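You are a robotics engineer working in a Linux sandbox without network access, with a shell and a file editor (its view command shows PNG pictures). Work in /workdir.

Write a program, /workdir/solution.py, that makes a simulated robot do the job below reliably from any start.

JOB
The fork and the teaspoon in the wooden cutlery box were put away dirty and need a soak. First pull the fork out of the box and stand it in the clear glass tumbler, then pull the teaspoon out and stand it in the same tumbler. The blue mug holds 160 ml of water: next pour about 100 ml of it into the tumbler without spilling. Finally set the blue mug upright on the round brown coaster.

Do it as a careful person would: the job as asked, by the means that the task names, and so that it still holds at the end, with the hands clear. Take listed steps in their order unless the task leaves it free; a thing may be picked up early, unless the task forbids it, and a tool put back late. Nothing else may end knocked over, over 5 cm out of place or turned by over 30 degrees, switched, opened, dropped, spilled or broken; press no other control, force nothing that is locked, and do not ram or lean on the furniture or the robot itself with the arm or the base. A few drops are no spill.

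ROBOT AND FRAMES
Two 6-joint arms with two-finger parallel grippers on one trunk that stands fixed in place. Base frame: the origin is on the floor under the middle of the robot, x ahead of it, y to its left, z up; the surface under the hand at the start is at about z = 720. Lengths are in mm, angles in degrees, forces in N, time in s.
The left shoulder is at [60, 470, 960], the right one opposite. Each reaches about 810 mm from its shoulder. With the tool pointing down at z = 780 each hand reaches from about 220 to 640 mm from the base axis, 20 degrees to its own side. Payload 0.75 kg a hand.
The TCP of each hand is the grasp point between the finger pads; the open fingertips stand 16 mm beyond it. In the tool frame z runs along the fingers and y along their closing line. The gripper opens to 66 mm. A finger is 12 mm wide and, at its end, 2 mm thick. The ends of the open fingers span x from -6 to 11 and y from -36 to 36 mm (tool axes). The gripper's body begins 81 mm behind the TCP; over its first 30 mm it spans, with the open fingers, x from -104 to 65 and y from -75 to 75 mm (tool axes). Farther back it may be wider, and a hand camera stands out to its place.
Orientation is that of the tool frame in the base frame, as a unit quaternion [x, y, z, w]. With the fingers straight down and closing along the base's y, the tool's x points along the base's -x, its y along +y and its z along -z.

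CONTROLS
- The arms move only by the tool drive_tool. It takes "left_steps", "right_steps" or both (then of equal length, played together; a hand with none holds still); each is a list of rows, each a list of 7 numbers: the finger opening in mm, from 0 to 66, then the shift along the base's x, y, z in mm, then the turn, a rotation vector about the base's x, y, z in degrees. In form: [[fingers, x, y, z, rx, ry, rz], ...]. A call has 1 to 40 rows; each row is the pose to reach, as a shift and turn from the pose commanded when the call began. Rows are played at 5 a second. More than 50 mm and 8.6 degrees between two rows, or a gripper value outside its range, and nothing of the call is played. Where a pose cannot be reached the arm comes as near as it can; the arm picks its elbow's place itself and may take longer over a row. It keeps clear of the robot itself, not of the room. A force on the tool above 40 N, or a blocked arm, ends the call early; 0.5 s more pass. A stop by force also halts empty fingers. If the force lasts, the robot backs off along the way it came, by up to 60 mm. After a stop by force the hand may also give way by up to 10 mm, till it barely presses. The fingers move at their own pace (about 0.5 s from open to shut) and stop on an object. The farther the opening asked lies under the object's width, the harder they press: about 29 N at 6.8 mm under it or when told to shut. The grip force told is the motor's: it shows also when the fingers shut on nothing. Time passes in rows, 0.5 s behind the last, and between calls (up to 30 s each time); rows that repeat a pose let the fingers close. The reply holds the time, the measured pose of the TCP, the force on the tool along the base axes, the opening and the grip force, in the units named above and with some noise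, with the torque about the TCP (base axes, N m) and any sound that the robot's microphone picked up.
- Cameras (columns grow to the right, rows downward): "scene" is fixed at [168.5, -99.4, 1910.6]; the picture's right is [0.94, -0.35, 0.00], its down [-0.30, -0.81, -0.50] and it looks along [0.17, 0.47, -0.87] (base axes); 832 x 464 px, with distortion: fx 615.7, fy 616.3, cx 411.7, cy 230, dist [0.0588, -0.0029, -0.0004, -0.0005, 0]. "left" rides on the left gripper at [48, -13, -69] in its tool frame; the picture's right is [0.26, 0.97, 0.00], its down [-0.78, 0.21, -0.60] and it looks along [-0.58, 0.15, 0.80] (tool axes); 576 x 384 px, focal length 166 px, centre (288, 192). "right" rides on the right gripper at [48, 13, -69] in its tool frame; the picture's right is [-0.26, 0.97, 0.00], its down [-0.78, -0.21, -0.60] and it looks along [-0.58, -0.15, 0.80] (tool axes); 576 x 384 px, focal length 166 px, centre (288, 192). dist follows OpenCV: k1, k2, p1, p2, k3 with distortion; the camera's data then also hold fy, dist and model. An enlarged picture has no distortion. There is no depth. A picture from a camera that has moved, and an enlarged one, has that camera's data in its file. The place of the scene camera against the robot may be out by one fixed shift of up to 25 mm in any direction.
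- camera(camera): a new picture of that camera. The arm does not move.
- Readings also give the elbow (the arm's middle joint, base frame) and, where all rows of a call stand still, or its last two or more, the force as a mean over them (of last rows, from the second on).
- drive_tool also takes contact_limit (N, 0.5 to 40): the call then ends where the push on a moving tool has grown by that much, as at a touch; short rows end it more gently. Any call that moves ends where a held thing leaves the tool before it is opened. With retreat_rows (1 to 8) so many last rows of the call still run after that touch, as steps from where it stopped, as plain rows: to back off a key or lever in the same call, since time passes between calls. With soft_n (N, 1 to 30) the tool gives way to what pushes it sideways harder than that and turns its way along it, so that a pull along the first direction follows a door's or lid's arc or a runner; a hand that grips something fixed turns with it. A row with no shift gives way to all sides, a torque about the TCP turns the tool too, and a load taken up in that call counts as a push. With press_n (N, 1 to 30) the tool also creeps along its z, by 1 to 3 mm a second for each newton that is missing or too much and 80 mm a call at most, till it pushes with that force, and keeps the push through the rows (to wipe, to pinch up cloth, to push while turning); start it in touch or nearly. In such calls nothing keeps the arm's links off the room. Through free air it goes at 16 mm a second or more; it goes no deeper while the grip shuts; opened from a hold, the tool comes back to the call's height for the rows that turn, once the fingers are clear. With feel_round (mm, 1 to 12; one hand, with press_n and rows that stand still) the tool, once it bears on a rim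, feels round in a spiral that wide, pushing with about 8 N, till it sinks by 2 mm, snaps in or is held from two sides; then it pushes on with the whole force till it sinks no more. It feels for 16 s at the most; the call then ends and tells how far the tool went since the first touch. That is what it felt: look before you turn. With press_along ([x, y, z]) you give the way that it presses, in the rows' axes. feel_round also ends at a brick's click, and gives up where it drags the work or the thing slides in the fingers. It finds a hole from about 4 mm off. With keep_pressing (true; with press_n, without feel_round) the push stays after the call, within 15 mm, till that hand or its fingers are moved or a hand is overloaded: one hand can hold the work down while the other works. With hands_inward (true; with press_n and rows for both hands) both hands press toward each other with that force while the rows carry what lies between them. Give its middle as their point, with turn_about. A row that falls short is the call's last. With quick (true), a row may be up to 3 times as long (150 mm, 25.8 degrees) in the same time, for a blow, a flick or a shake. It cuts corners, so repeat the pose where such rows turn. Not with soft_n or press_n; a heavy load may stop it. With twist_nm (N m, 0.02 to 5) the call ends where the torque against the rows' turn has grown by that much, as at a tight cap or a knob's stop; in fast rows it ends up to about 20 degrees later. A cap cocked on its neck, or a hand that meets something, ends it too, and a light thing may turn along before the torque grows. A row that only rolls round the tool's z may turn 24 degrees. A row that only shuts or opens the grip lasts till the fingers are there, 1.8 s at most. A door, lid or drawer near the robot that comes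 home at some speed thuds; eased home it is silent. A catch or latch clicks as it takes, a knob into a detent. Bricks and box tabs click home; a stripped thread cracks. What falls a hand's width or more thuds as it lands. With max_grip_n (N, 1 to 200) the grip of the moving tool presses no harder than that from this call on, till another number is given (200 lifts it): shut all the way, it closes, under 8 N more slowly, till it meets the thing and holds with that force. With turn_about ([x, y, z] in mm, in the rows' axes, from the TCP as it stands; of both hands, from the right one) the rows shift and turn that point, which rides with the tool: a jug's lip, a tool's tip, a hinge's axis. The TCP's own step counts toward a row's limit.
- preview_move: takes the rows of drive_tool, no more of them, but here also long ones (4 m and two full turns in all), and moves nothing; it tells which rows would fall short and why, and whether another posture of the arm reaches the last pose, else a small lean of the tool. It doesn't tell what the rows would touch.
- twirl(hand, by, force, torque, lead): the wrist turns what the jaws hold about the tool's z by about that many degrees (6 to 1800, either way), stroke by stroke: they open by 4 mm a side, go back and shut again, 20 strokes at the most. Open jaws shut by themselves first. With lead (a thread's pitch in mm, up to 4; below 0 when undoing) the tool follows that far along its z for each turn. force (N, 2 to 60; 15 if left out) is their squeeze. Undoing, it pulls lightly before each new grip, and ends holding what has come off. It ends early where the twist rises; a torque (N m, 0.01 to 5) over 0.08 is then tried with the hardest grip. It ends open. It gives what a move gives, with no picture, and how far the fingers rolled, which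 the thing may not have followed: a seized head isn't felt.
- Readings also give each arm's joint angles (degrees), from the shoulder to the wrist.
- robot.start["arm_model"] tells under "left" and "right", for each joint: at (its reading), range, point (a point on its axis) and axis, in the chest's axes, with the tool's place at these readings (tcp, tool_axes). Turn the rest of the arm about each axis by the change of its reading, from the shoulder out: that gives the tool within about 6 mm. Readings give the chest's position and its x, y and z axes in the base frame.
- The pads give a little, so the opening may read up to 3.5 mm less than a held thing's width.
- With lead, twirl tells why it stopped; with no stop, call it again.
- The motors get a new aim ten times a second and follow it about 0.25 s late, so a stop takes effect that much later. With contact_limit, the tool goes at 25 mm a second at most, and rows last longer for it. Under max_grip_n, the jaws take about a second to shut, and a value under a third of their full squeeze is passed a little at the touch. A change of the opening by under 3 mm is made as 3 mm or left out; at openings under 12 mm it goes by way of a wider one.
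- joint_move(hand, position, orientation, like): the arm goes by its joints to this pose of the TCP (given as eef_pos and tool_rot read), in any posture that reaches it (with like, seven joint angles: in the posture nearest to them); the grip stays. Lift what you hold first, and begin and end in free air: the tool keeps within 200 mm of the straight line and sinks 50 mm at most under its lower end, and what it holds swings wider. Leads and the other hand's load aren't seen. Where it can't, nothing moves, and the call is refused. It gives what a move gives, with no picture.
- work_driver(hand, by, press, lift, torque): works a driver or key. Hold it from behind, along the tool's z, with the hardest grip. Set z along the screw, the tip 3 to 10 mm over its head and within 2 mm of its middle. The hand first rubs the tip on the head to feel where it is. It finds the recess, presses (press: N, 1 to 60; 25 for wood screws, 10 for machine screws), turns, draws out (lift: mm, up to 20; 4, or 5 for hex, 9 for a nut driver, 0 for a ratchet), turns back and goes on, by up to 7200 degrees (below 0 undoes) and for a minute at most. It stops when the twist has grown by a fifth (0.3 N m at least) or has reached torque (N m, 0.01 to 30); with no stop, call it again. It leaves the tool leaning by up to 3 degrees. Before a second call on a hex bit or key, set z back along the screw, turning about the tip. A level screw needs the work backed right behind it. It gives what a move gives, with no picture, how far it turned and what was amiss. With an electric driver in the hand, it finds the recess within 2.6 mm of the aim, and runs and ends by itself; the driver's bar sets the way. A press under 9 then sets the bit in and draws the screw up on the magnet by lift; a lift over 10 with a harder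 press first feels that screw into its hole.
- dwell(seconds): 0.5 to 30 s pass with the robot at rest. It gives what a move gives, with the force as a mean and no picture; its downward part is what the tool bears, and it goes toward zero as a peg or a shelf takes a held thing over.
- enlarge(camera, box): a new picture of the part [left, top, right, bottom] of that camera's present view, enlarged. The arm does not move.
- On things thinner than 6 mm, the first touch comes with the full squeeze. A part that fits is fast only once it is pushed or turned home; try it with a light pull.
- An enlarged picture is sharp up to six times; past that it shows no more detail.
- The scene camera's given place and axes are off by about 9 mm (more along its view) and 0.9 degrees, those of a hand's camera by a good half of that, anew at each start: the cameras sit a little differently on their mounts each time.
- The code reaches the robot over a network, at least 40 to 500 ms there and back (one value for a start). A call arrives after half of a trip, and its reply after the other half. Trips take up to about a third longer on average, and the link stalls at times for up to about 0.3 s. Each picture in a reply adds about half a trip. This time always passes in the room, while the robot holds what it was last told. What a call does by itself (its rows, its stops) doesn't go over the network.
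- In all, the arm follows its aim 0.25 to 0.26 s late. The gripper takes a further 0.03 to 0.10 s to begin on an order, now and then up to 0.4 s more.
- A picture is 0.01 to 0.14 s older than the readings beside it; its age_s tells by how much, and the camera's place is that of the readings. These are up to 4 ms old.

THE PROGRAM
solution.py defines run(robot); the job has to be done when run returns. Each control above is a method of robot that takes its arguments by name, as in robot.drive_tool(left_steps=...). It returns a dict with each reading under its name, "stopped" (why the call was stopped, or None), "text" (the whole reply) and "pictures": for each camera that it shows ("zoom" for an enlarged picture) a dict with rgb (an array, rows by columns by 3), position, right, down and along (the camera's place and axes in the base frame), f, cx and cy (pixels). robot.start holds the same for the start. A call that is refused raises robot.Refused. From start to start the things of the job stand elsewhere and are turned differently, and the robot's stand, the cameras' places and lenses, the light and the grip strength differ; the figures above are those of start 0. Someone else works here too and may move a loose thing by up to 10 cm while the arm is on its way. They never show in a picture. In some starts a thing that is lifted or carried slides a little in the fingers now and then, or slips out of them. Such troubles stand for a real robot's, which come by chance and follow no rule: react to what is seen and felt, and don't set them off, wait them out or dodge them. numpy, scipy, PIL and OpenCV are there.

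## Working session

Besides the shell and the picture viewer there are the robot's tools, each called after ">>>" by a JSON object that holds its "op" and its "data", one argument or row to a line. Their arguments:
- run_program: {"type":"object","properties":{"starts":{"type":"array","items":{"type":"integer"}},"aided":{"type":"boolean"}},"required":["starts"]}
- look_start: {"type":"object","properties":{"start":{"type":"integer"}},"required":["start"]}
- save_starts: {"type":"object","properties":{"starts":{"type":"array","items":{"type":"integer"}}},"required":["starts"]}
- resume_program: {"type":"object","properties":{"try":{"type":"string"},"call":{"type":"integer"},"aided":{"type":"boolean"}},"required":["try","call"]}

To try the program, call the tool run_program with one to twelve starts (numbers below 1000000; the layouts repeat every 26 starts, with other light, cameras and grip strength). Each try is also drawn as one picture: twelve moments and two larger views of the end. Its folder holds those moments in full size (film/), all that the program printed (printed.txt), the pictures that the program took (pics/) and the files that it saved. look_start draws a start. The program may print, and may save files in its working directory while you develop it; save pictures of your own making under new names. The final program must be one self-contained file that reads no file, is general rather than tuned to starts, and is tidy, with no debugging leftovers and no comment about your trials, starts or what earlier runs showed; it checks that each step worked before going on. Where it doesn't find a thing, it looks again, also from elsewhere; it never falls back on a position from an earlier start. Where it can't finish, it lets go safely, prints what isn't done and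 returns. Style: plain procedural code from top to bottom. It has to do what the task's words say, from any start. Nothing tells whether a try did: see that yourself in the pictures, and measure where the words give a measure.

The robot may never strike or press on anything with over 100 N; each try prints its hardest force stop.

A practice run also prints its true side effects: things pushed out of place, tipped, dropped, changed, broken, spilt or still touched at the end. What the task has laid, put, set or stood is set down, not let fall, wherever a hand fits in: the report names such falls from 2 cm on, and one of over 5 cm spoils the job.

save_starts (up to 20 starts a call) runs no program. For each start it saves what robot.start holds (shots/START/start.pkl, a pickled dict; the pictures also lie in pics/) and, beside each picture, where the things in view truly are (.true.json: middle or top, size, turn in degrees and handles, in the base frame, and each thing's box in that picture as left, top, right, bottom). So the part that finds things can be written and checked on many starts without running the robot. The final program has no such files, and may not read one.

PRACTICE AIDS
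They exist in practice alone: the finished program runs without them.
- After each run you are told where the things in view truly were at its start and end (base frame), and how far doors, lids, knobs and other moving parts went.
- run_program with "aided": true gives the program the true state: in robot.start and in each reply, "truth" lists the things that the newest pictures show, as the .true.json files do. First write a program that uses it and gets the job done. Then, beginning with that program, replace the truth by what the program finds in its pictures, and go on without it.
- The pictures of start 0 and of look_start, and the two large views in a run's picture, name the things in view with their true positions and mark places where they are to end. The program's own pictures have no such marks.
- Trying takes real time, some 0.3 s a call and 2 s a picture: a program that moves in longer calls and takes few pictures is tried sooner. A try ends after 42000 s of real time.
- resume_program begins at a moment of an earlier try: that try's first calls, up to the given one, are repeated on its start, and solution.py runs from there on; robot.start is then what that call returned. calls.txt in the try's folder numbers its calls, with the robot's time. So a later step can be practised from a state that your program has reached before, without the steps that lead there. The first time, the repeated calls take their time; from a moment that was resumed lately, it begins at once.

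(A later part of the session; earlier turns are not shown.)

```bash
cd /workdir && cat src/d_*.py src/e_*.py
```

```text
# ---------------------------------------------------------------- finding the things

def mug_outline(viewer):
    """The rim's near white-to-blue border, and its far outer edge, each with the bluer side on its right."""
    toward = bearing(viewer)
    return np.concatenate([ring(38.3, 94.6, toward - 105, toward + 105, 43),
                           ring(39.8, 93.4, toward + 270, toward + 90, 37)])


def tumbler_outline(viewer):
    return np.concatenate([ring(39.6, 91), ring(37.5, 91), ring(33.5, TUMBLER_FLOOR),
                           flanks(viewer, (36, 8), (39.3, 85))])


def coaster_outline(viewer):
    return ring(50, 4, count=81)


def cutlery_outline(name, first=0):
    """An outline maker for a piece from one row of its profile up."""
    y, z, half = PROFILES[name].T
    parts = [dashes(np.c_[side * half, y, z][first:], 2.5) for side in (1, -1)]
    if name == "fork":
        parts += [dashes(np.c_[side * half / 3, y, z][8:], 2.5) for side in (1, -1)]
    return lambda viewer: np.concatenate(parts)


OUTLINES = {"box": box_outline, "tumbler": tumbler_outline, "mug": mug_outline, "coaster": coaster_outline}
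GOOD_FIT = {"box": 0.42, "tumbler": 0.36, "mug": 0.4, "coaster": 0.42}
TOPS = {"box": (52, 95), "tumbler": (38.5, 91), "mug": (37.5, 94), "coaster": (50, 4),
        "kettle": (57, 217), "jar": (33, 164)}


def likeness(pic, name, spots):
    """How much the picture looks like the thing standing at each of these poses, by edges and colours."""
    seen_from = (undo(eye(pic, rig["errors"])) @ spots).astype(np.float32)

    def colours(radius, height):
        return sample(tones(pic), pixels(pic, placed(seen_from, ring(radius, height, count=13)[:, 0])))

    def ramp(value, low, high):
        return np.clip((value - low) / (high - low), 0, 1)

    if name == "box":
        fits = agreement(pic, *strokes(pic, seen_from, box_outline(Z)[::2]), 1.5).mean(-1)
        inside = colours(27, 95)
        return (fits + 0.1) * ramp(inside[..., 1].mean(1), 0.1, 0.25) * ramp(
            np.median(colours(100, 30)[..., 0], 1) - inside[..., 0].mean(1), 0.05, 0.45)
    radius, height = TOPS[name]
    fits = agreement(pic, *strokes(pic, seen_from, ring(radius, height, count=25)), 1.5).mean(-1) + 0.1
    inside, outside = colours(0.65 * radius, height), np.quantile(colours(1.45 * radius, height), 0.7, 1)
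    blue = ramp(-inside[..., 1], 0.2, 0.45).mean(1)
    if name == "jar":
        return fits * blue**2
    if name == "kettle":
        return fits * ramp(inside[..., 0].mean(1), 4.4, 4.1) * ramp(np.abs(inside[..., 1]).mean(1), 0.3, 0.15)
    if name == "mug":
        wall = ramp(-colours(39, 60)[..., 1], 0.15, 0.4).mean(1)
        return fits * ramp(wall, 0, 0.25) * ramp(blue, 0.4, 0.1) * ramp(inside[..., 1].mean(1), 0.4, 0.25)
    redder = np.median(inside[..., 2], 1) - outside[:, 2]
    if name == "coaster":
        return fits * ramp(redder, 0.04, 0.16) * ramp(inside[..., 0].std(1), 0.3, 0.15)
    return fits * ramp(redder, 0.16, 0.06) * ramp(np.median(inside[..., 1], 1), 0.05, 0.25)


def candidates(pics, name, around, reach, slack=1):
    """The three likeliest poses of a thing within reach (x, y) of a pose, each with its likeness.

    The pictures may disagree by slack steps of the search.
    """
    xs, ys = (np.arange(-half, half + 1, 6.0) for half in reach)
    x, y = grid(xs, ys)
    spots = shifted(around, np.c_[x, y, 0 * x])
    total, views = 0, 0
    for pic in pics:
        tops = placed(undo(true_pose(pic["joints"], rig["errors"])), place(spots) + TOPS[name][1] * Z)
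        seen = unhidden(tops, blinds())
        one = np.float32(likeness(pic, name, spots) * seen).reshape(len(xs), -1)
        total += (0.2 * one + 0.8 * cv2.dilate(one, np.ones((2 * slack + 1,) * 2, np.uint8))).ravel() * seen
        views += seen
    vacant = gap(carried(spots, np.array([(0, 0, 50, 10.0)])), [name, "uncharted", *PROFILES]) > 0
    total *= vacant / np.maximum(views, (len(pics) + 1) // 2)
    found = []
    for _ in range(3):
        best = total.argmax()
        found.append((spots[best], total[best]))
        total[np.hypot(x - x[best], y - y[best]) < 60] = -1
    return found


def upright(T, height):
    """The pose stood upright about its point at this height."""
    return pose(placed(T, height * Z) - height * Z, spin(Z, bearing(T[:, 0])))


def handle_bearing(pic, mug):
    """The way the mug's handle points: where blue shows beside the body."""
    ways = np.arange(0, 360, 3.0)
    points = placed(spin_poses(ways), np.array([(50, 0, 82), (62, 0, 78), (71, 0, 66), (73, 0, 52), (70, 0, 38),
                                                (61, 0, 26), (50, 0, 19.0)]))
    viewer = place(eye(pic, rig["errors"])) - place(mug)
    share = (np.linspace(0, MUG_HEIGHT, 12) - points[..., 2:]) / (viewer[2] - points[..., 2:])
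    free = size(points[..., None, :2] + share[..., None] * (viewer - points)[..., None, :2]).min(-1) > 42
    blue = np.clip(-sample(tones(pic), project(pic, points + place(mug)))[..., 1], 0, 0.6)
    beside = np.minimum(np.roll(blue, 8, 0), np.roll(blue, -8, 0))
    votes = (free * (blue - beside - 0.15)).sum(1) / np.sqrt(free.sum(1) + 1)
    return ways[sum(np.roll(votes, step) for step in (-1, 0, 1)).argmax()]


def surround(name, T, margin):
    """Points that frame a thing in a picture."""
    half, top = {"box": (62, 150), "coaster": (50, 6), "mug": (52, 95)}.get(name, (42, 95))
    return placed(T, np.concatenate([ring(half + margin, z, count=9)[:, 0] for z in (0, top)]))


def in_view(outline_from, T):
    """An outline maker that leaves out what the fingers and their load hide of a thing at T in the tool frame."""
    def visible(viewer):
        pieces = outline_from(viewer)
        seen = unhidden(placed(T, pieces[:, 0]), blinds())
        return pieces[seen] if seen.mean() > 0.18 else pieces
    return visible


def measure(name, guess, doubt=6.0, learn=False):
    """Fit a thing standing near the guess in a new close picture. Returns the picture, or None if it isn't there."""
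    pic = close_view(surround(name, guess, 20 + 1.2 * doubt))
    height, tilt = (0.3, 0.1) if learn else (2.0, 0.6)
    spread = [doubt, doubt, height, tilt, tilt, min(doubt, 10) / 1.5 if name == "box" else 0.01] if doubt else None
    T, score = fit([marked_blue(pic) if name == "mug" else pic], in_view(OUTLINES[name], undo(tool()) @ guess),
                   guess, spread, tries=12000 if name == "box" else 4000,
                   learn_above=GOOD_FIT[name] + 0.05 if learn else None)
    note("measure", name, T, score, pic, guess)
    if score < GOOD_FIT[name]:
        return None
    T = upright(T, TOPS[name][1])
    world.update({piece: T @ undo(world[name]) @ world[piece] for piece in inside if inside[piece] == name})
    world[name] = T
    return pic


def still_there(name):
    """Measure a thing again from where the hand is. False only where it should be in view and is not."""
    seen = unhidden(placed(undo(tool()) @ world[name], ring(*TOPS[name])[:, 0]), blinds())
    note("seen", name, seen.mean())
    return seen.mean() < 0.45 or measure(name, world[name], 4) is not None


def without(pic, names):
    """A copy of a picture that lacks the edges of these pieces of cutlery, or of the tumbler's rim."""
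    pic = {key: value for key, value in pic.items() if key != "edges"}
    for name in names:
        if name in PROFILES:
            y, z, half = PROFILES[name].T
            border = np.r_[np.c_[half, y, z], np.c_[-half, y, z][::-1]]
        else:
            border = np.r_[ring(39.6, 91), ring(37.5, 91, 360, 0)].reshape(-1, 3)
        border = [project(pic, placed(world[name], border)).round().astype(np.int32)]
        cv2.polylines(cv2.fillPoly(edges(pic, 0), border, 0), border, True, 0, 4)
    return pic


def find_piece(pics, name, poses):
    """Fit a piece near the likeliest of many poses. Returns its pose and score."""
    pics = [without(pic, {"tumbler", *inside} - {name}) for pic in pics]
    outline, rough = cutlery_outline(name), 0
    for pic in pics:
        parts = np.array_split(undo(eye(pic, rig["errors"])) @ poses, 1 + len(poses) // 4000)
        rough += np.concatenate([agreement(pic, *strokes(pic, part, outline(Z)[::3]), 3.0).mean(-1) for part in parts])
    found = []
    for _ in range(5):
        best = poses[rough.argmax()]
        fits = [fit([pic], outline, best, [2.5, 2, 2, 2, 4, 4], tries=1800, blur=3.0, pivot=pose(spine(name)[7, :3]))
                for pic in pics]
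        found.append((fits[0][0], np.mean([score for _, score in fits]), fits))
        rough[(size(place(poses) - place(best)) < 12) & (poses[:, :3, 0] @ best[:3, 0] > 0.5)] = -1
    T, score, fits = max(found, key=lambda result: result[1])
    for pic, one in zip(pics, fits):
        note("piece", name, *one, pic, T)
    return T, score


def note(*args):
    pass


# ---------------------------------------------------------------- moving and looking

def part_with_load():
    """Record that the held thing is out of the fingers, and where it left them."""
    world[rig["held"]] = tool() @ undo(rig["hold"])
    if rig["held"] == "mug":
        world["mug"] = upright(world["mug"], 0)
        world["mug"][2, 3] = min(world["mug"][2, 3], TABLE + COASTER_HEIGHT)
    rig.update(held=None, hold=None, weight=0.0)


def play(path, speed, spin_rate, weight=None):
    """Follow a path. In a stretched arm friction alone can read as a push, so there it goes on once, more slowly."""
    stopped = follow(path, speed, spin_rate, weight)
    if stopped and "force" in stopped and joints()[2] < 75:
        stopped = follow(path[size(path - joints()).argmin():], speed / 2, spin_rate / 2, weight)
    if stopped and "left the tool" in stopped and rig["held"]:
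        part_with_load()
    if stopped:
        raise Trouble("a move ended early: " + stopped)


def grip(*openings):
    rig["opening"] = openings[-1]
    drive([[opening, 0, 0, 0, 0, 0, 0] for opening in openings + openings[-1:]])


def pace():
    return (85.0, 20.0) if rig["held"] == "mug" else (120.0, 26.0)


def ways_to(goal):
    """Arched ways from here to a tool pose, each with its merit. A held mug tilts no more than at the ends."""
    u = np.linspace(0, 1, 25)
    s = (u * u * (3 - 2 * u))[:, None]
    direct = true_pose(joints() * (1 - s) + joints_for(goal) * s, rig["errors"])
    if rig["held"] == "mug":
        mugs = direct @ undo(rig["hold"])
        direct = levelled(mugs, np.interp(s[:, 0], [0, 1], tilt_of(mugs[[0, -1]])) + 3) @ rig["hold"]
    rise, inward = grid([0, 30, 60, 100, 150, 210], [0, 50, 110, -60])
    home = unit((shoulder() - place(direct)) * [1, 1, 0])
    ways = shifted(direct, np.sin(np.pi * u)[:, None] * (rise[:, None, None] * Z + inward[:, None, None] * home))
    merits = rate(ways[:, 1:-1, None], rig["opening"], load_balls(), enough=45).mean(1)
    jerky = np.abs(np.diff(joints_for(ways), axis=1)).max((1, 2)) > 28
    return ways, merits - 1000 * jerky - 0.02 * np.hypot(rise, inward)


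def travel(goal):
    ways, merits = ways_to(goal)
    if merits.max() < -60:
        raise Trouble("there is no free way for the arm")
    play(joints_for(ways[merits.argmax(), 1:]), *pace())


def slide(goal, speed=50.0, within=None):
    """Go straight to a tool pose, and creep after it until the tool is within so many millimetres."""
    play(joints_for(between(tool(), goal, 9)[1:]), speed, pace()[1])
    for _ in range(3 if within else 0):
        if size(place(tool()) - place(goal)) < within:
            break
        play(joints_for(goal)[None], 10.0, 4.0)
    note("slid", place(tool()) - place(goal)) if within else None


def vantage(name, T, avoid=(), near=None, slant=28, margin=15):
    """A tool pose with a free, slanting view of a thing, close to a posture and unlike those to avoid."""
    chance = np.random.default_rng(len(avoid))
    heading, pitch, roll, up, across, distance = chance.uniform(-1, 1, (6, 2500))
    middle = place(T) + 0.7 * TOPS[name][1] * Z
    if rig["held"] == "mug":
        R = spin(Z, 180 * heading) @ axes(rig["hold"])
    else:
        R = facing(bearing(middle - shoulder()) + 60 * heading, 28 + 34 * pitch, 105 * roll)
    rays = rotated(R, unit(np.c_[0.3 * up - 0.08, across * (1.1 if rig["held"] else 0.4), np.ones(len(up))]))
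    eyes = middle - rays * (310 + 80 * distance)[:, None]
    poses = pose(eyes - rotated(R, place(rig["lens"])), R)
    merit = rate(poses[:, None], rig["opening"], load_balls(), enough=45) * (poses[:, 2, 3] > TABLE + 235)
    poses, eyes, rays, distance, merit = (values[merit > 25] for values in (poses, eyes, rays, distance, merit))
    if not len(poses):
        raise Trouble("there is no place from which to see the " + name)
    points = placed(T, np.concatenate([ring(TOPS[name][0] + margin, z, count=9)[:, 0] for z in (3, TOPS[name][1])]))
    sight = points[:, None] + (eyes[:, None, None] - points[:, None]) * np.linspace(0.05, 0.8, 10)[:, None]
    seen = unhidden(placed(undo(poses), points), blinds()) & (
        gap(np.concatenate([sight, 0 * sight[..., :1]], -1), [name, "uncharted", *PROFILES]) > 0)
    askew = np.abs(np.degrees(np.arccos(-rays[:, 2])) - (40 if name == "box" else slant))
    q = joints_for(poses)
    merit = (0.5 * merit + 150 * seen.mean(1) - 0.8 * askew - 0.02 * askew**2 - 5 * distance
             - (0.45 if rig["held"] == "mug" else 0.15) * size(q - (joints() if near is None else joints_for(near))))
    for other in avoid:
        merit += 0.6 * np.minimum(size(q - joints_for(other)), 85)
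    for best in np.argsort(-merit)[:12]:
        if ways_to(poses[best])[1].max() > 0:
            break
    return poses[best]


def locate(name, guesses=None, doubt=6.0, near=None, learn=False):
    """Measure where a thing stands. Where it isn't at a guess, search wide pictures and look from elsewhere."""
    guesses, missed, used = guesses or [(world[name], 1.0)], [], []
    for _ in range(8):
        guess = max(guesses, key=lambda g: g[1] * 0.4**sum(size(place(g[0]) - m) < 25 for m in missed))[0]
        used.append(vantage(name, guess, used if missed and size(place(guess) - missed[-1]) < 25 else (), near))
        travel(used[-1])
        pic = measure(name, guess, doubt, learn)
        if pic is not None:
            if name == "mug" and not learn:
                world[name] = pose(place(world[name]), spin(Z, handle_bearing(pic, world[name])))
            return pic
        missed.append(place(guess))
        guesses += [found for found in candidates([wide_view()], name, guess, (132, 132)) if found[1] > 0.25]
        doubt = max(doubt, 10)
    raise Trouble("the %s was not found" % name)


def calibrate_camera():
    """Find the hand camera's mount and colour cast from the grey fingers, which fill its picture's lower corners."""
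    grip(OPEN)
    pic = wide_view()
    cast = np.roll(pic["rgb"], 110, 1)[-25:, :220].mean((0, 1)) / [1, 1.04, 1.08]
    rig.update({key: pic[key] for key in ("lens", "f", "cx", "cy")}, balance=cast.mean() / cast)
    fit([pic], finger_outline, np.eye(4), [0.3, 0.3, 0.3, 0.1, 0.1, 0.1], True, learn_above=0.5)


def survey():
    """Wide pictures of the table from above."""
    calibrate_camera()
    pics = []
    for inward, radius, pitch in ((-20, 290, -5), (10, 290, -8), (28, 270, 10), (48, 260, -10), (62, 270, -8),
                                  (70, 300, 10), (55, 380, -10)):
        heading = -SIDE[rig["hand"]] * inward
        T = pose(shoulder() * [1, 1, 0] + spin(Z, heading) @ [radius, 0, 1100], facing(heading, pitch))
        play(np.linspace(joints(), joints_for(T), 8)[1:], 170, 30)
        pics.append(wide_view())
    return pics


def guesses_in(pics, name, slack):
    middle = pose([430, 470 if rig["hand"] == "left" else -250, TABLE])
    return candidates(pics, name, middle, (264, 540), slack)


def calibrate_arm(name):
    """Learn the arm's errors from three more views of a thing that has just been measured."""
    used = [tool()]
    for _ in range(3):
        used.append(vantage(name, world[name], used))
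        travel(used[-1])
        measure(name, world[name], 0, learn=True)


def chart_table():
    """Choose the arm that has the things before it, calibrate it on the box, and find everything else."""
    world.clear()
    inside.clear()
    world.update(dict.fromkeys(("table", "stand", "arms", "uncharted"), pose(TABLE * Z)))
    for hand in ("left", "right"):
        take_hand(hand)
        park()
    for hand in ("right", "left", "right"):
        take_hand(hand)
        pics = survey()
        note("hand", [guesses_in(pics, name, 3)[0][1] for name in ("mug", "coaster", "box")], pics)
        if np.mean([guesses_in(pics, name, 3)[0][1] for name in ("mug", "coaster")]) > 0.4:
            break
        park()
    locate("box", guesses_in(pics, "box", 3), 18, learn=True)
    world["wall"] = world["box"]
    calibrate_arm("box")
    world["wall"] = world["box"]
    for name in PROFILES:
        world[name], inside[name] = world["box"] @ pose(IN_BOX[name]), "box"
    for name in ("kettle", "jar", "mug", "tumbler", "coaster"):
        spot, likely = guesses_in(pics, name, 1)[0]
        note("likely", name, spot, likely)
        if likely > 0.44:
            world[name] = spot
    del world["uncharted"]
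    for name in ("coaster", "mug", "tumbler"):
        locate(name, guesses_in(pics, name, 1), 10)
```

```bash
cd /workdir && cat src/f_*.py; cat v/dev.py; cat tools/build.py; cat tools/lg.sh tools/sm.sh tools/ed.py
```

```text
def approach(name, planner):
    """Measure a thing, go to the start of the path planned to it, and look once more.

    Returns the path, corrected by that last look, and what else the planner chose.
    """
    for attempt in range(3):
        was = place(world[name])
        locate(name, near=planner()[0][0])
        moved = size(place(world[name]) - was) > 14
        if moved and name == "tumbler" and "tumbler" in inside.values():
            sight_in_tumbler([piece for piece in inside if inside[piece] == "tumbler"])
        (path, choice), planned = planner(), place(world[name])
        travel(path[0])
        if still_there(name) or (attempt and not moved):
            return shifted(path, place(world[name]) - planned), choice
    raise Trouble("the %s does not stay in its place" % name)


# ---------------------------------------------------------------- the fork and the teaspoon

ABOVE_BOX = {"fork": 4, "teaspoon": 6}
SEEN_AT_REST = {"fork": 0.39, "teaspoon": 0.28}


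def sight_in_box(name):
    """Fit the part of a piece that stands out of the box."""
    guess = world[name]
    frame = np.concatenate([spine(name)[6:, :3] + [x, 0, z] for x in (-30, 30) for z in (-20, 20)])
    pic = close_view(placed(guess, frame))
    T, score = fit([pic], in_view(cutlery_outline(name, ABOVE_BOX[name]), undo(tool()) @ guess), guess,
                   [2.5, 2, 2, 1.5, 2, 2.5])
    note("piece", name, T, score, pic, guess)
    return T, score


def sight_in_hand():
    """Fit the held piece in the fingers, where they don't hide it. Returns whether it was seen."""
    name, guess = rig["held"], undo(rig["hold"])
    points = spine(name)[:, :3]
    if unhidden(placed(guess, points), finger_balls(3)).mean() < 0.3:
        return False
    pic = close_view(placed(tool() @ guess, np.concatenate([points - [35, 15, 0], points + [35, 15, 0]])))
    T, score = fit([pic], in_view(cutlery_outline(name), guess), guess, [2, 1, 2.5, 4, 2.5, 2], True)
    note("held", name, T, score, pic, guess)
    if score > 0.42:
        rig["hold"] = undo(T)
    return score > 0.42


def sight_in_tumbler(names):
    """Look into the tumbler from two places and record how these pieces lean in it. Returns those that don't."""
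    pics, used = [], []
    for _ in range(2):
        used.append(vantage("tumbler", world["tumbler"], used, slant=10, margin=60))
        travel(used[-1])
        if measure("tumbler", world["tumbler"]) is None:
            locate("tumbler")
        pics.append(close_view(surround("tumbler", shifted(world["tumbler"], 55 * Z), 58)))
    toward, roll, lean, aside = grid(np.arange(0, 360, 3), [0, 40, 140, 180, -140, -40], [28, 34, 40], [-16, -8, 0, 8, 16])
    foot = np.c_[np.sqrt(37**2 - aside**2) - 78 * np.tan(np.radians(lean)), aside, 0 * aside + TUMBLER_FLOOR + 2]
    missing = []
    for name in names:
        T, score = find_piece(pics, name, leaning(name, toward, roll, lean, foot))
        if score > SEEN_AT_REST[name]:
            world[name], inside[name] = T, "tumbler"
        else:
            missing.append(name)
    return missing


def take_piece(name):
    grip(CUTLERY_OPENING)
    path, hold = approach("box", lambda: plan_piece(name))
    note("grasp", name, joints_for(path[3]), "steep", np.degrees(np.arcsin(np.hypot(hold[1, 2], hold[2, 2]))).round())
    T, score = sight_in_box(name)
    if score < 0.35:
        raise Trouble("the %s is not where it was" % name)
    path = shifted(path, place(T) - place(world[name]))
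    slide(path[3], 40, 1.5)
    grip(20, 0)
    del world[name], inside[name]
    rig.update(held=name, hold=hold)
    play(joints_for(path[4:]), 60, 20)
    note("lifted", reading("grip_width"), reading("finger_force"), place(tool()) - place(path[-1]))
    if not sight_in_hand():
        world[name], inside[name] = T, "box"
        locate("box")
        if sight_in_box(name)[1] > 0.5:
            rig.update(held=None, hold=None)
            raise Trouble("the fingers missed the " + name)
        del world[name], inside[name]


def stand_piece(name):
    """Take a piece, stand it in the tumbler and see that it stays there."""
    if not rig["held"]:
        take_piece(name)
    path, way = approach("tumbler", plan_stand)
    pieces = path @ undo(rig["hold"])
    sight_in_hand()
    foot = spine(name)[0, :3]
    path = shifted(path, placed(pieces, foot) - placed(path @ undo(rig["hold"]), foot))
    note("stand", name, divmod(way, len(STAND_ROLLS[name])), joints_for(path[-1]))
    play(joints_for(path[:-1]), 50, 20)
    slide(path[-1], 35, 2.5)
    note("snap", "down", world["tumbler"], "tumbler")
    if sight_in_hand() and size((placed(tool() @ undo(rig["hold"]), foot) - place(world["tumbler"]))[:2]) > 48:
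        play(joints_for(path[::-1]), 50, 20)
        raise Trouble("the %s went past the tumbler" % name)
    part_with_load()
    grip(14, 24, 36)
    slide(tool() @ pose([0, 0, -60]), 50)
    grip(OPEN)
    if sight_in_tumbler([piece for piece in PROFILES if piece == name or inside.get(piece) == "tumbler"]):
        raise Trouble("the %s does not stand in the tumbler" % name)


# ---------------------------------------------------------------- the mug

WANTED, LIFTING_REACH = 100.0, 585.0
# A brisk pour as shares of its swing, five a second, and the degrees it goes beyond the tilt that a slow pour needs.
# A slow trickle would leave the lip as scattered drops.
SWING = np.array([0.06, 0.19, 0.38, 0.57, 0.76, 0.91, 0.97, 1, 1, 0.94, 0.76, 0.56, 0.36, 0.17, 0.04, 0, 0])
OVERSWING = 4.2


def volume(level, tilt):
    """Millilitres in the tilted mug under a surface that meets its axis at this height."""
    x = np.linspace(-1, 1, 101) * MUG_BORE
    depth = np.maximum(np.asarray(level)[..., None] - MUG_FLOOR + np.multiply.outer(np.tan(np.radians(tilt)), x), 0)
    return (2 * np.sqrt(MUG_BORE**2 - x**2) * depth).sum(-1) * (x[1] - x[0]) / 1000


def tilt_keeping(millilitres):
    tilts = np.arange(85.0, 0, -1)
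    return np.interp(millilitres, volume(MUG_HEIGHT - MUG_BORE * np.tan(np.radians(tilts)), tilts), tilts)


def water_line(pic, mug):
    """The height at the mug's axis of the plane in which the wall turns cooler in colour, and how clear that step is."""
    viewer, up = place(undo(mug) @ eye(pic, rig["errors"])), mug[2, :3]
    wall, levels = ring(MUG_BORE, 0, count=121)[:, 0], np.arange(8, 80, 0.25)
    points = wall + (levels[:, None] - wall @ up / up[2])[..., None] * Z
    mouth = points + (viewer - points) * (MUG_HEIGHT - points[..., 2:]) / (viewer[2] - points[..., 2:])
    seen = (size(mouth[..., :2]) < MUG_BORE - 1) & (np.abs(points[..., 2] - 51) < 41)
    seen &= unhidden(placed(undo(true_pose(pic["joints"], rig["errors"])) @ mug, points), finger_balls(rig["opening"]))
    warmth = sample(tones(pic), project(pic, placed(mug, points)))[..., 1]
    step = cv2.filter2D(warmth, -1, np.sign(np.arange(-10.0, 11))[:, None] / 10)
    seen = cv2.erode(seen.astype(np.uint8), np.ones((21, 1)))
    clear = (np.clip(step, -0.1, 0.1) * seen).sum(1) / np.maximum(seen.sum(1), 15)
    return levels[clear.argmax()], clear.max()


def water_in(pic, mug):
    level, clear = water_line(pic, mug)
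    note("water", level, "%.3f tilt %.1f ml %.0f w %.1f" % (clear, tilt_of(mug), volume(level, tilt_of(mug)), reading("grip_width")))
    return float(volume(level, tilt_of(mug))) if clear > 0.012 else None


def sight_mug_in_hand():
    """Fit the mug, which can swing about the pinch, in the fingers. Returns the millilitres seen in it, or None."""
    guess, pinch = undo(rig["hold"]), place(rig["hold"] @ pose([4, 0, 6]))
    pic = close_view(placed(tool() @ guess, np.concatenate([ring(52, 95)[:, 0], ring(36, 8)[:, 0]])))
    T, score = max((fit([marked_blue(pic)], in_view(mug_outline, guess), guess, spread, True, tries=12000, blur=5.0,
                        pivot=pose(pinch, spin(Z, bearing(pinch)))) for spread in ([1, 2, 3, 4, 3, 3], [1.5, 5, 8, 9, 7, 9])),
                   key=lambda result: result[1])
    note("held", "mug", T, score, pic, guess)
    if reading("grip_width") < 1:
        part_with_load()
        raise Trouble("the mug is not in the fingers")
    if score < 0.4:
        return None
    rig.update(hold=undo(T), middle=placed(T, 42 * Z))
    return water_in(pic, tool() @ T)


def take_mug(planner):
    grip(44)
    path = approach("mug", planner)[0]
    note("grasp", "mug", joints_for(path[2]), "slant %.0f" % (180 - tilt_of(path[2])), place(undo(path[2]) @ world["mug"]))
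    slide(path[2], 35, 1.2)
    grip(34, 26, 20, 15, 0)
    rig.update(held="mug", hold=undo(world.pop("mug")) @ tool())
    sight_mug_in_hand()
    play(joints()[None], 10, 4, weight=1.0)
    slide(path[3], 25)
    sight_mug_in_hand()


def release_mug(path):
    """Lower the mug along a path till what is under it bears it, open the fingers and draw them out."""
    standing = path[2] @ undo(rig["hold"])
    sight_mug_in_hand()
    slide(shifted(standing, 12 * Z) @ rig["hold"], 40, 2)
    slide(shifted(standing, -1 * Z) @ rig["hold"], 12)
    play(joints()[None], 10, 4, weight=0.0)
    note("snap", "set", standing, "coaster")
    part_with_load()
    grip(14, 22, 30)
    slide(tool() @ pose([0, 0, -55]), 40)
    grip(OPEN)


def carry_mug(spot):
    """Take the mug and stand it on a spot of the table."""
    if not rig["held"]:
        take_mug(lambda: plan_carry(spot))
    path = plan_setting(spot)[0]
    travel(path[0])
    release_mug(path)
    locate("mug")


def fetch_mug():
    """Where the mug stands too far out for the working arm to lift, have the other arm stand it between the two."""
    if size((place(world["mug"]) - shoulder())[:2]) < LIFTING_REACH:
        return
    park()
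    worker = dict(rig)
    take_hand("left" if rig["hand"] == "right" else "right")
    try:
        world["uncharted"] = world["table"]
        calibrate_camera()
        locate("mug", doubt=18, learn=True)
        calibrate_arm("mug")
        del world["uncharted"]
        attempt(carry_mug, free_spot(SIDE))
    finally:
        world.pop("uncharted", None)
        let_go()
        park()
        rig.update(worker, readings=rig["readings"])
    locate("mug", doubt=12)


def pour():
    """Take the mug and pour the wanted amount in a brisk swing, with another if the water line tells of too little."""
    if "full" not in water:
        full = water_in(locate("mug"), world["mug"])
        water.update(full=full or 160.0, poured=0.0)
    if not rig["held"]:
        fetch_mug()
        take_mug(plan_mug)
    heading = HEADINGS[approach("tumbler", plan_pour)[1]]

    def tilted(tilts):
        return joints_for(pour_poses(rig["hold"], heading, np.array(tilts)) @ rig["hold"])

    sight_mug_in_hand()
    play(tilted(np.linspace(HIGH_TILT, READY_TILT, 6)), 45, 10)
    note("pour", heading, tilted([READY_TILT, 75]).round().tolist())
    for _ in range(3):
        if water["poured"] > WANTED - 14:
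            break
        before = sight_mug_in_hand()
        still_there("tumbler")
        play(tilted([READY_TILT]), 20, 8)
        peak = tilt_keeping(water["full"] - WANTED) + OVERSWING + bool(water["poured"]) * (WANTED - water["poured"]) / 8
        steps = np.vstack([joints(), tilted(READY_TILT + SWING * (min(peak, 79) - READY_TILT))])
        if perform(steps, np.ones(len(steps))):
            play(steps[-1:], 90, 28)
        after = sight_mug_in_hand()
        water["poured"] = water["full"] - after if after else WANTED
        note("poured", peak, water)
        note("snap", "poured", world["tumbler"], "tumbler")
    play(tilted(np.linspace(READY_TILT, HIGH_TILT, 6)), 45, 10)


def set_mug_down():
    """Set the mug on the coaster, with a new hold if this one won't reach, and see that it stands in its middle."""
    if rig["held"] and setting_merits(rig["hold"][None], on_coaster(), 0.4)[0].max() < 10:
        let_go()
    if not rig["held"]:
        take_mug(lambda: plan_carry(on_coaster()))
    release_mug(approach("coaster", lambda: plan_setting(on_coaster()))[0])
    water_in(locate("mug"), world["mug"])
    off = size((place(world["mug"]) - place(world["coaster"]))[:2])
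    note("off", off)
    if off > 16:
        raise Trouble("the mug does not stand in the middle of the coaster")


# ---------------------------------------------------------------- the job

def back_off():
    """Draw empty fingers back from whatever they are near, or raise what they hold."""
    if rig["held"]:
        rise = np.clip(TABLE + 125 - carried(tool(), load_balls())[:, 2].min(), 0, 45 if rig["held"] == "mug" else 120)
        goal = shifted(tool(), rise * (Z + 0.15 * unit(shoulder() - place(tool()))))
    else:
        grip(max(rig["opening"], 30))
        goal = tool() @ pose([0, 0, -55 * (tool()[2, 3] < TABLE + 190)])
    follow(joints_for(between(tool(), goal, 6)), 40)


def attempt(step, *things):
    """Do a step of the job, going on from wherever it had got to when it meets trouble."""
    for _ in range(3):
        try:
            return step(*things)
        except (Trouble, rig["robot"].Refused) as trouble:
            print("Trying again: %s." % trouble)
            note("retry", trouble)
            back_off()
    return step(*things)


def let_go():
    """Put whatever is still held on a free place of the table."""
    spot = free_spot([rig["hand"]])
    if rig["held"] == "mug":
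        path = plan_setting(spot)[0]
        travel(path[0])
        release_mug(path)


def run(robot):
    rig.update(robot=robot, readings=robot.start)
    water.clear()
    to_do = ["fork into the tumbler", "teaspoon into the tumbler", "water into the tumbler", "mug onto the coaster"]
    try:
        attempt(chart_table)
        attempt(fetch_mug)
        attempt(stand_piece, "fork")
        to_do.pop(0)
        attempt(stand_piece, "teaspoon")
        to_do.pop(0)
        attempt(pour)
        to_do.pop(0)
        attempt(set_mug_down)
        to_do.pop(0)
    except (Trouble, robot.Refused) as trouble:
        print("Stopping: %s." % trouble)
        note("stop", trouble)
        back_off()
        let_go()
    park()
    print("Not done: %s." % ", ".join(to_do) if to_do else "The job is done.")
N=[0]
def keep(pic,tag,**kw):
    N[0]+=1; d={k:v for k,v in pic.items() if isinstance(k,str) and k not in('tones','edges')}
    pickle.dump(dict(d,rig={k:v for k,v in rig.items() if k not in('robot','readings')},world=dict(world),**kw),open('%02d_%s.pkl'%(N[0],tag.replace(' ','_')),'wb')); return pic
LOG=open('log.txt','w')
def say(*a): print(*a,file=LOG,flush=True)
def note(kind,*a):
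    head='%3d c%d t%d %s'%(N[0]+1,rig['robot'].n,rig['readings']['time_s'],kind)
    if kind in('measure','piece','held'):
        name,T,sc,pic,guess=a; keep(pic,kind+'_'+name,T=T,guess=guess,name=name,kind=kind,score=sc); d=undo(guess)@T
        say(head,name,'%.2f'%sc,place(T),'moved',place(d),turn_vector(axes(d)),rig['errors'][1:7] if name=='box' else '')
    elif kind=='hand':
        say(head,np.round(a[0],2).tolist()); [keep(p,'survey') for p in a[1]]
    elif kind=='pic': keep(a[1],a[0]); say(head,a[0])
    elif kind=='likely': say(head,a[0],place(a[1]),'%.2f'%a[2])
    elif kind=='snap':
        tag,T,name=a
        if SNAP: keep(wide_view(),tag,T=T,name=name,kind='snap'); keep(rig['robot'].enlarge(camera='scene',box=scene_box(place(T)+(0 if name in PROFILES else 90)*Z))['pictures']['zoom'],'scene')
        say(head,tag,place(tool()),'w',reading('grip_width'))
    else: say(head,*a)
SNAP=False
def scene_box(p,half=70):
    pic=rig['robot'].start['pictures']['scene']; u,v=pixels(pic,placed(undo(camera_pose(pic)),p))
    u=np.clip(u,half*1.5,832-half*1.5); v=np.clip(v,half,464-half)
    return [int(u-half*1.5),int(v-half),int(u+half*1.5),int(v+half)]
_follow=follow
def follow(path,*a,**k):
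    st=_follow(path,*a,**k)
    if st: say('     c%d follow'%rig['robot'].n,st and 'STOP' or '','err',path[-1]-joints(),'lever',levers(joints()).round(),'F',np.array(reading('force')).round(),'q',joints().round(),'w',reading('grip_width'),reading('finger_force'))
    return st
_run=run
def run(robot):
    import time; t=time.process_time()
    r=Rec(robot); r.say=say; r.held=lambda:rig.get('held')
    try: _run(r)
    except Exception as e:
        import traceback; say(traceback.format_exc()); print('FAILED',repr(e))
    finally: say('cpu %.0f'%(time.process_time()-t))
"build.py [extra.py] -> prog.py (all src parts) and a dev solution.py that records a tape"
import glob,sys
src=''.join(open(f).read() for f in sorted(glob.glob('/workdir/src/[a-z]_*.py')))
open('/workdir/tools/prog.py','w').write(src)
if len(sys.argv)>1 and sys.argv[1]=='final': open('/workdir/solution.py','w').write(src)
elif len(sys.argv)>1:
    open('/workdir/solution.py','w').write(src+'\n\nimport sys,pickle; sys.path.insert(0,"/workdir/tools")\nfrom rec import *\nfrom lay import things\n'+open(sys.argv[1]).read())
#!/bin/bash
# lg.sh run_start from_pic [to_pic]
f=/workdir/runs/${1/_/_start}/log.txt
awk -v a=$2 -v b=${3:-999} '{ if ($1 ~ /^[0-9]+$/) n=$1; if (n>=a && n<=b) print }' $f | grep -v "likely\|File \|^    [a-z_(]\|\^\^\|Traceback\|^$\| seen " | sed 's/  */ /g; s/np.int64//g' | cut -c1-170
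#!/bin/bash
# sm.sh run : one short summary per start
for d in /workdir/runs/$1_start*; do python3 - $d <<'P'
import sys,re
d=sys.argv[1]; L=open(d+'/log.txt').read(); s=int(d.split('start')[1])
f=lambda p:' '.join(re.findall(p,L))
lo=lambda p:min(re.findall(p,L) or ['-'])
moved=sorted(set(re.findall(r'TRUTH c\d+ ([a-z ]+?) \[',L))-{'fork','teaspoon'})
print('%d(L%d) t%s'%(s,s%26,re.findall(r' t(\d+) ',L)[-1]),'hand',[round((float(a)+float(b))/2,2) for a,b in re.findall(r'hand \[(\S+), (\S+),',L)],'min box',lo(r'measure box (\S+)'),'tum',lo(r'measure tumbler (\S+)'),'mug',lo(r'measure mug (\S+)'),'coa',lo(r'measure coaster (\S+)'),'hf',lo(r'held fork (\S+)'),'ht',lo(r'held teaspoon (\S+)'),'hm',lo(r'held mug (\S+)'),'pf',lo(r'piece fork (\S+)'),'pt',lo(r'piece teaspoon (\S+)'),'| slant',f(r'slant (\S+)'),'ml',' '.join(m for t,m in re.findall(r'tilt (\S+) ml (\d+)',L) if float(t)<4),'poured',f(r"'poured': (\d+)"),'off',f(r' off (\d+)'),'moved',moved,'stops',L.count('STOP'),'retries',L.count('retry'))
P
done
def sub(p,*pairs):
    s=open(p).read()
    for a,b in pairs:
        assert s.count(a)==1,(p,a,s.count(a)); s=s.replace(a,b)
    open(p,'w').write(s)
def cut(p,a,b,new):
    s=open(p).read(); i=s.index(a); j=s.index(b,i) if b else len(s); open(p,'w').write(s[:i]+new+s[j:])
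```

```bash
cd /workdir && grep -n "retry" runs/033_start57/log.txt runs/033_start36/log.txt; tools/lg.sh 033_57 36; echo; tools/lg.sh 033_36 14 | grep -B12 -A14 retry
```

```text
runs/033_start57/log.txt:89: 55 c199 t385 retry there is no free way for the arm
runs/033_start36/log.txt:70: 44 c144 t277 retry a move ended early: stopped in row 4 (right hand): the held thing left the tool; the commanded pose is now the measured one
 36 c140 t271 piece fork 0.57 [ 233.7 -166. 867.6] moved [ 0.9 -2.6 0.5] [1.6 3.2 2.8] 
 37 c144 t280 measure box 0.76 [ 618.9 -121.6 719.9] moved [-0.3 0.2 -2. ] [ 0.2 0.2 -0.4] [-0.3 -0.1 2.8 2. 3.7 0.2]
 38 c147 t287 measure box 0.67 [ 620.2 -120.9 721.5] moved [1.1 1. 1.6] [-0. -0.6 -0. ] [-0.3 -0.1 2.8 2. 3.7 0.2]
 39 c147 t287 grasp teaspoon [ 42.6 57.3 59.5 -76.7 27.7 50.1] steep 24.0
 39 c149 t288 piece teaspoon 0.63 [638.1 -70.9 832.5] moved [ 0.2 0.7 -0. ] [-2.1 0.6 3.8] 
 40 c151 t293 slid [-0.4 1. -0.2]
 40 c153 t298 lifted 0.0 27.8 [-0.6 -1. 0.2]
 40 c155 t299 held teaspoon 0.72 [4.9 0.8 3.4] moved [ 0. 0.1 -1.3] [-3.9 3.3 2.2] 
 41 c158 t307 measure tumbler 0.49 [289.9 -99.4 723. ] moved [-0. 0.2 1.5] [ 0.1 -0.3 0. ] 
 42 c161 t313 held teaspoon 0.71 [5.7 1.1 3.4] moved [-0.3 -0.1 -0.8] [-1. -1.8 -2.6] 
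 43 c161 t313 stand teaspoon ((4), (1)) [ 78.1 37. 92.9 -64.2 65.8 95.6]
 TRUTH c162 fork [ 282. -128. 809.] -> [ 296. -137. 810.] -118.0
 43 c163 t319 slid [-0.1 1. -0.2]
 43 c163 t319 snap down [313.8 -51.8 856.9] w 0.0
 43 c165 t320 held teaspoon 0.77 [ 4.2 -0.3 2.7] moved [-0. -0.4 2.2] [ 1. -0.7 0. ] 
 TRUTH c166 teaspoon [309. -86. 800.] -> [307. -94. 788.] -124.0
 44 c171 t332 measure tumbler 0.64 [ 290.7 -101.8 721.2] moved [ 1.1 -2.2 -1.8] [-1. -0.1 0. ] 
 45 c176 t340 measure tumbler 0.69 [291.1 -99.7 721.5] moved [0.5 0.6 0.3] [-0.1 -0.7 -0. ] 
 46 c178 t341 piece fork 0.53 [ 252.6 -181.8 866.1] moved [0. 0. 0.] [0. 0. 0.] 
 47 c178 t341 piece fork 0.61 [ 254.5 -180.4 866.6] moved [-1.6 -1.7 -0. ] [ 0.8 -3.2 -1.9] 
 48 c178 t341 piece teaspoon 0.43 [317.4 -49. 851. ] moved [0. 0. 0.] [0. 0. 0.] 
 49 c178 t341 piece teaspoon 0.42 [319.9 -48.7 848.7] moved [ 3.1 -0.3 -1.3] [-1.5 -0.3 -7.4] 
 50 c181 t352 measure mug 0.72 [211.7 32.8 726.3] moved [-2. -1. 3.1] [ 0.5 1.3 -0. ] 
 51 c181 t352 water 49.0 0.058 tilt 0.0 ml 160 w 65.9
 51 c185 t360 measure mug 0.67 [212.5 34.2 724.6] moved [-1.5 2.1 -1.7] [0.7 0.7 0. ] 
 52 c188 t367 measure mug 0.80 [213. 33.8 722.8] moved [-0.6 0.8 -1.8] [ 0.1 -0. 0. ] 
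 53 c188 t367 grasp mug [68. 42.8 76.1 6.7 64.6 53.2] slant 10 [-14. 34.8 76.2]
 53 c192 t375 slid [1.2 1. 5.2]
 TRUTH c193 mug [247. 26. 768.] -> [243. 30. 769.] -1.0
 53 c195 t378 held mug 0.90 [-9.4 38.6 83.5] moved [-4.1 4.4 0.5] [ 1.4 -0.2 2.4] 
 54 c195 t378 water 48.0 0.043 tilt 1.4 ml 156 w 5.1
 54 c199 t385 held mug 0.92 [-9.7 38.5 83.6] moved [ 0.3 -0.1 -0.1] [ 0.1 -0. -0.1] 
 55 c199 t385 water 48.0 0.039 tilt 1.8 ml 156 w 5.1
 55 c199 t385 retry there is no free way for the arm
 55 c203 t398 measure tumbler 0.56 [289.6 -98.6 722.7] moved [-0.4 1. 1.3] [ 0.5 -0.6 0. ] 
 56 c206 t403 measure tumbler 0.52 [290.2 -98.9 721.6] moved [ 1.5 0.4 -1.1] [ 1. -0. 0.] 
 57 c208 t405 held mug 0.92 [-10.2 37.9 83.4] moved [ 0.6 -0.5 0.1] [-0.6 -0.6 0.1] 
 58 c208 t405 water 49.25 0.051 tilt 32.1 ml 161 w 5.1
 58 c209 t408 pour 150.0 [[67.0, 32.0, 84.0, -44.0, 84.0, 21.0], [77.0, 44.0, 82.0, -65.0, 101.0, 37.0]]
 58 c211 t410 held mug 0.91 [-10.8 37.6 83.2] moved [ 0.7 -0.2 0.2] [-0.1 -0.2 -0.4] 
 59 c211 t410 water 46.0 0.026 tilt 44.8 ml 148 w 5.1
 59 c215 t416 held mug 0.92 [-8.7 40.8 81.7] moved [-2.3 2.9 1.8] [2.3 0.6 1.2] 
 60 c215 t416 water 24.5 0.054 tilt 42.1 ml 71 w 5.1
 60 c215 t416 poured 75.09685149229024 {'full': 159.67290505673392, 'poured': 88.93739152758339}
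 60 c215 t416 snap poured [ 349.4 -128. 913.6] w 5.1
 60 c220 t432 measure coaster 0.73 [399.2 -28.6 721.9] moved [ 0.6 -3.2 -0.5] [-0.1 0.3 0. ] 
 61 c223 t438 held mug 0.89 [-8.4 39.9 82.2] moved [-0.3 -1. -0.4] [-0.6 0.4 -0.2] 
 62 c223 t438 water 25.5 0.031 tilt 0.1 ml 71 w 5.1
 62 c225 t443 slid [-1.3 0.5 0.4]
 62 c227 t449 snap set [385.1 -62.2 812.8] w 5.1
 62 c233 t459 measure mug 0.84 [402.5 -26.7 729.8] moved [0.7 2. 3.8] [ 0.6 0. -0. ] 
 63 c233 t459 water 26.0 0.049 tilt 0.0 ml 73 w 65.9
 63 c233 t459 off 2.8849624786599515
cpu 36

 39 c125 t241 measure mug 0.72 [324.1 11.2 727.1] moved [ 0.1 -1.2 0.8] [-1. -0.6 0. ] 
 40 c125 t241 water 50.25 0.073 tilt 0.0 ml 164 w 66.0
 40 c129 t250 measure mug 0.88 [322.3 12.5 727.5] moved [ 2.6 -0.2 0.4] [-0.3 -0.5 0. ] 
 41 c132 t256 measure mug 0.83 [323. 10.6 727.1] moved [-1.2 -0.9 -0.4] [-0.1 0.2 -0. ] 
 42 c132 t256 grasp mug [ 63.7 44.4 71.9 0.9 63.9 134.3] slant 0 [ 1. 35.3 75. ]
 42 c136 t263 slid [-0. -1. -1.4]
 42 c139 t267 held mug 0.91 [ 3.6 36.4 73. ] moved [ 0.4 -1.1 0.6] [0.3 0.6 0.7] 
 43 c139 t267 water 49.5 0.062 tilt 0.7 ml 162 w 4.7
 43 c143 t274 held mug 0.91 [ 0.3 33.3 90.9] moved [ -3.6 2.6 -17.9] [ 2. 2.3 -0.6] 
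 44 c143 t274 water 49.75 0.078 tilt 2.7 ml 162 w 4.7
 [c144 t=277] stopped in row 4 (right hand): the held thing left the tool; the commanded pose is now the measured one
 c144 follow STOP err [ -1.4 -32.8 32.3 2.5 4.8 -127.6] lever [ 0. 551. 320. 16. 36. 1.] F [-1. -2. -2.] q [ 64. 38. 71. 1. 70. 128.] w 0.0 22.8
 44 c144 t277 retry a move ended early: stopped in row 4 (right hand): the held thing left the tool; the commanded pose is now the measured one
 44 c150 t287 measure mug 0.87 [314.4 10.6 727.5] moved [-2.9 7.5 1.5] [-0.4 -0.4 0. ] 
 45 c153 t293 measure mug 0.80 [315.1 8.8 727. ] moved [-1.2 -0.7 -0.4] [-0.1 0.2 0. ] 
 46 c153 t293 grasp mug [ 64.1 43.1 74.6 0.9 62.6 128.7] slant 0 [ 1. 35.3 75. ]
 46 c154 t297 slid [-0.3 0.8 -0.6]
 46 c157 t300 held mug 0.83 [ 3.1 36.7 72.8] moved [ 1.8 -1.3 0.5] [0.1 0.2 1.3] 
 47 c157 t300 water 49.25 0.070 tilt 0.2 ml 161 w 4.7
 47 c161 t307 held mug 0.80 [-18.1 31.4 92.1] moved [-21.6 2.4 -19.5] [ 1.7 14.9 -2.1] 
 48 c161 t307 water 44.25 0.013 tilt 14.9 ml 142 w 4.7
 48 c165 t319 measure tumbler 0.65 [ 316.7 -189.5 725.2] moved [-0.2 -0.2 2.1] [ 0.5 0. -0. ] 
 49 c168 t326 held mug 0.86 [ -1.4 32.6 102.7] moved [18.9 1.5 -5.8] [ 0.6 -11.1 1.5] 
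 50 c168 t326 water 49.5 0.084 tilt 31.1 ml 162 w 4.7
 50 c169 t330 pour 160.0 [[59.0, 13.0, 110.0, -47.0, 63.0, 21.0], [74.0, 24.0, 116.0, -71.0, 82.0, 53.0]]
 50 c171 t332 held mug 0.87 [ -0.3 35.6 102.7] moved [ 1.6 -2.8 0.2] [-1.5 -0.7 0.3] 
 51 c171 t332 water 47.75 0.040 tilt 43.2 ml 155 w 4.4
```

```bash
cd /workdir && tools/lg.sh 033_36 51; grep "lifted\|held" runs/033_start36/log.txt | cut -c1-140; cat runs/033_start36/printed.txt; ls runs/033_start36 | head -5; for d in runs/03[23]_start*; do echo $d $(grep lifted $d/log.txt | awk '{print $6}') $(grep "held mug" $d/log.txt | sed 's/.*held mug [0-9.]* \[\([^]]*\)\].*/\1/' | awk '{print $3}'); done
```

```text
 51 c171 t332 water 47.75 0.040 tilt 43.2 ml 155 w 4.4
 51 c175 t339 held mug 0.90 [ -0.4 36.4 102.2] moved [-0. -0.7 0.5] [-0.6 0. 0.1] 
 52 c175 t339 water 22.25 0.070 tilt 43.7 ml 65 w 4.4
 52 c175 t339 poured 74.10248007236609 {'full': 164.3691669701673, 'poured': 99.65748352635333}
 52 c175 t339 snap poured [ 368.2 -204.1 928.9] w 4.4
 52 c180 t357 measure coaster 0.76 [ 496. -168.5 722.7] moved [ 0.9 -0.4 -0.9] [ 0.3 0.3 -0. ] 
 53 c183 t363 held mug 0.85 [ -2.8 29.2 109.3] moved [-3. 6.8 -7.3] [4.3 2. 0.2] 
 54 c183 t363 water 23.5 0.029 tilt 4.5 ml 64 w 3.6
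 54 c184 t366 slid [-0.3 -0.4 -1.8]
 54 c186 t372 snap set [ 456.3 -159.4 837. ] w 3.6
 54 c192 t382 measure mug 0.85 [ 499.2 -170. 730.8] moved [-0.1 -5.9 4.8] [-1. -0.5 -0. ] 
 55 c192 t382 water 24.0 0.053 tilt 0.0 ml 66 w 65.8
 55 c192 t382 off 2.0241775424664588
cpu 32
 18 c59 t111 lifted 3.1 29.1 [-0.8 -1.3  0.7]
 18 c61 t112 held fork 0.67 [ 4.5 -0.8  1.9] moved [-1.1 -0.7  0.7] [ 2.7 -0.8 -0.1] 
 20 c67 t129 held fork 0.66 [ 8.6 -0.5  2.2] moved [-3.  -0.6 -2.9] [-3.3 -1.2 -4.5] 
 21 c71 t136 held fork 0.70 [ 6.4 -1.5  0.5] moved [ 0.6 -0.2  2.9] [ 1.1  1.6 -2.3] 
 29 c97 t188 lifted 1.0 28.6 [-0.4  0.2  2.8]
 29 c99 t190 held teaspoon 0.76 [4.5 0.2 3. ] moved [-0.3 -0.1 -0.4] [-0.4 -1.6 -1.9] 
 31 c105 t204 held teaspoon 0.91 [5.3 1.1 3.8] moved [ 0.2  0.2 -1.5] [-2.4 -1.1 -0.5] 
 32 c109 t211 held teaspoon 0.78 [4.7 1.8 5. ] moved [ 1.3  0.6 -0.5] [-1.6 -2.3  1. ] 
 42 c139 t267 held mug 0.91 [ 3.6 36.4 73. ] moved [ 0.4 -1.1  0.6] [0.3 0.6 0.7] 
 43 c143 t274 held mug 0.91 [ 0.3 33.3 90.9] moved [ -3.6   2.6 -17.9] [ 2.   2.3 -0.6] 
   [c144 t=277] stopped in row 4 (right hand): the held thing left the tool; the commanded pose is now the measured one
 44 c144 t277 retry a move ended early: stopped in row 4 (right hand): the held thing left the tool; the commanded pose is now the measured 
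 46 c157 t300 held mug 0.83 [ 3.1 36.7 72.8] moved [ 1.8 -1.3  0.5] [0.1 0.2 1.3] 
 47 c161 t307 held mug 0.80 [-18.1  31.4  92.1] moved [-21.6   2.4 -19.5] [ 1.7 14.9 -2.1] 
 49 c168 t326 held mug 0.86 [ -1.4  32.6 102.7] moved [18.9  1.5 -5.8] [  0.6 -11.1   1.5] 
 50 c171 t332 held mug 0.87 [ -0.3  35.6 102.7] moved [ 1.6 -2.8  0.2] [-1.5 -0.7  0.3] 
 51 c175 t339 held mug 0.90 [ -0.4  36.4 102.2] moved [-0.  -0.7  0.5] [-0.6  0.   0.1] 
 53 c183 t363 held mug 0.85 [ -2.8  29.2 109.3] moved [-3.   6.8 -7.3] [4.3 2.  0.2] 
Trying again: a move ended early: stopped in row 4 (right hand): the held thing left the tool; the commanded pose is now the measured one.
The job is done.
01_survey.pkl
02_survey.pkl
03_survey.pkl
04_survey.pkl
05_survey.pkl
runs/032_start27 33.1 29.1 74.4 75.1 76.6 70.9 73.1 76.2 78.5 75.3 78.8 78.1 80. 77.6 79.8 76.5 80.1
runs/032_start30 29.8 29.8 73.4 73.3 74. 74.6 74.4 74.7
runs/032_start37 32.7 32.7 73.3 73.6 73.8 73.7 73.6 73.9
runs/032_start50 32.9 33.9 75.2 76.4 76.7 76.4 76.9 77.5 78.3 77.8 77.2 69.3 76.2 76.4
runs/033_start32 33.2 33.3 71. 71.5 72.4 72.8 72.6 72.
runs/033_start33 33.3 30.1 74.2 75.1 74.6 75.6 75.2 76.3
runs/033_start35 33.1 33.2 73. 73.5 73.9 73.6 74.5 75.2
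runs/033_start36 29.1 28.6 73. 90.9 72.8 92.1 102.7 102.7 102.2 109.3
runs/033_start38 32.1 33.3 76.1 77.9 79.4 79.5 79.7 79.7
runs/033_start41 33.1 32.5 74.9 75.6 76.1 75.6 75.5 75.9
runs/033_start42 33.1 31.3 74. 75.2 75.3 75.5 75.3 74.6
runs/033_start43 33.1 30.7 73.1 73.8 85.8 86.2 89.4 95.7
runs/033_start44 32.5 33.0 71.5 72.3 72.4 72.2 72.3 72.3
runs/033_start57 30.2 27.8 78.4 79.4 79.2 83.5 83.6 83.4 83.2 81.7 82.2
```

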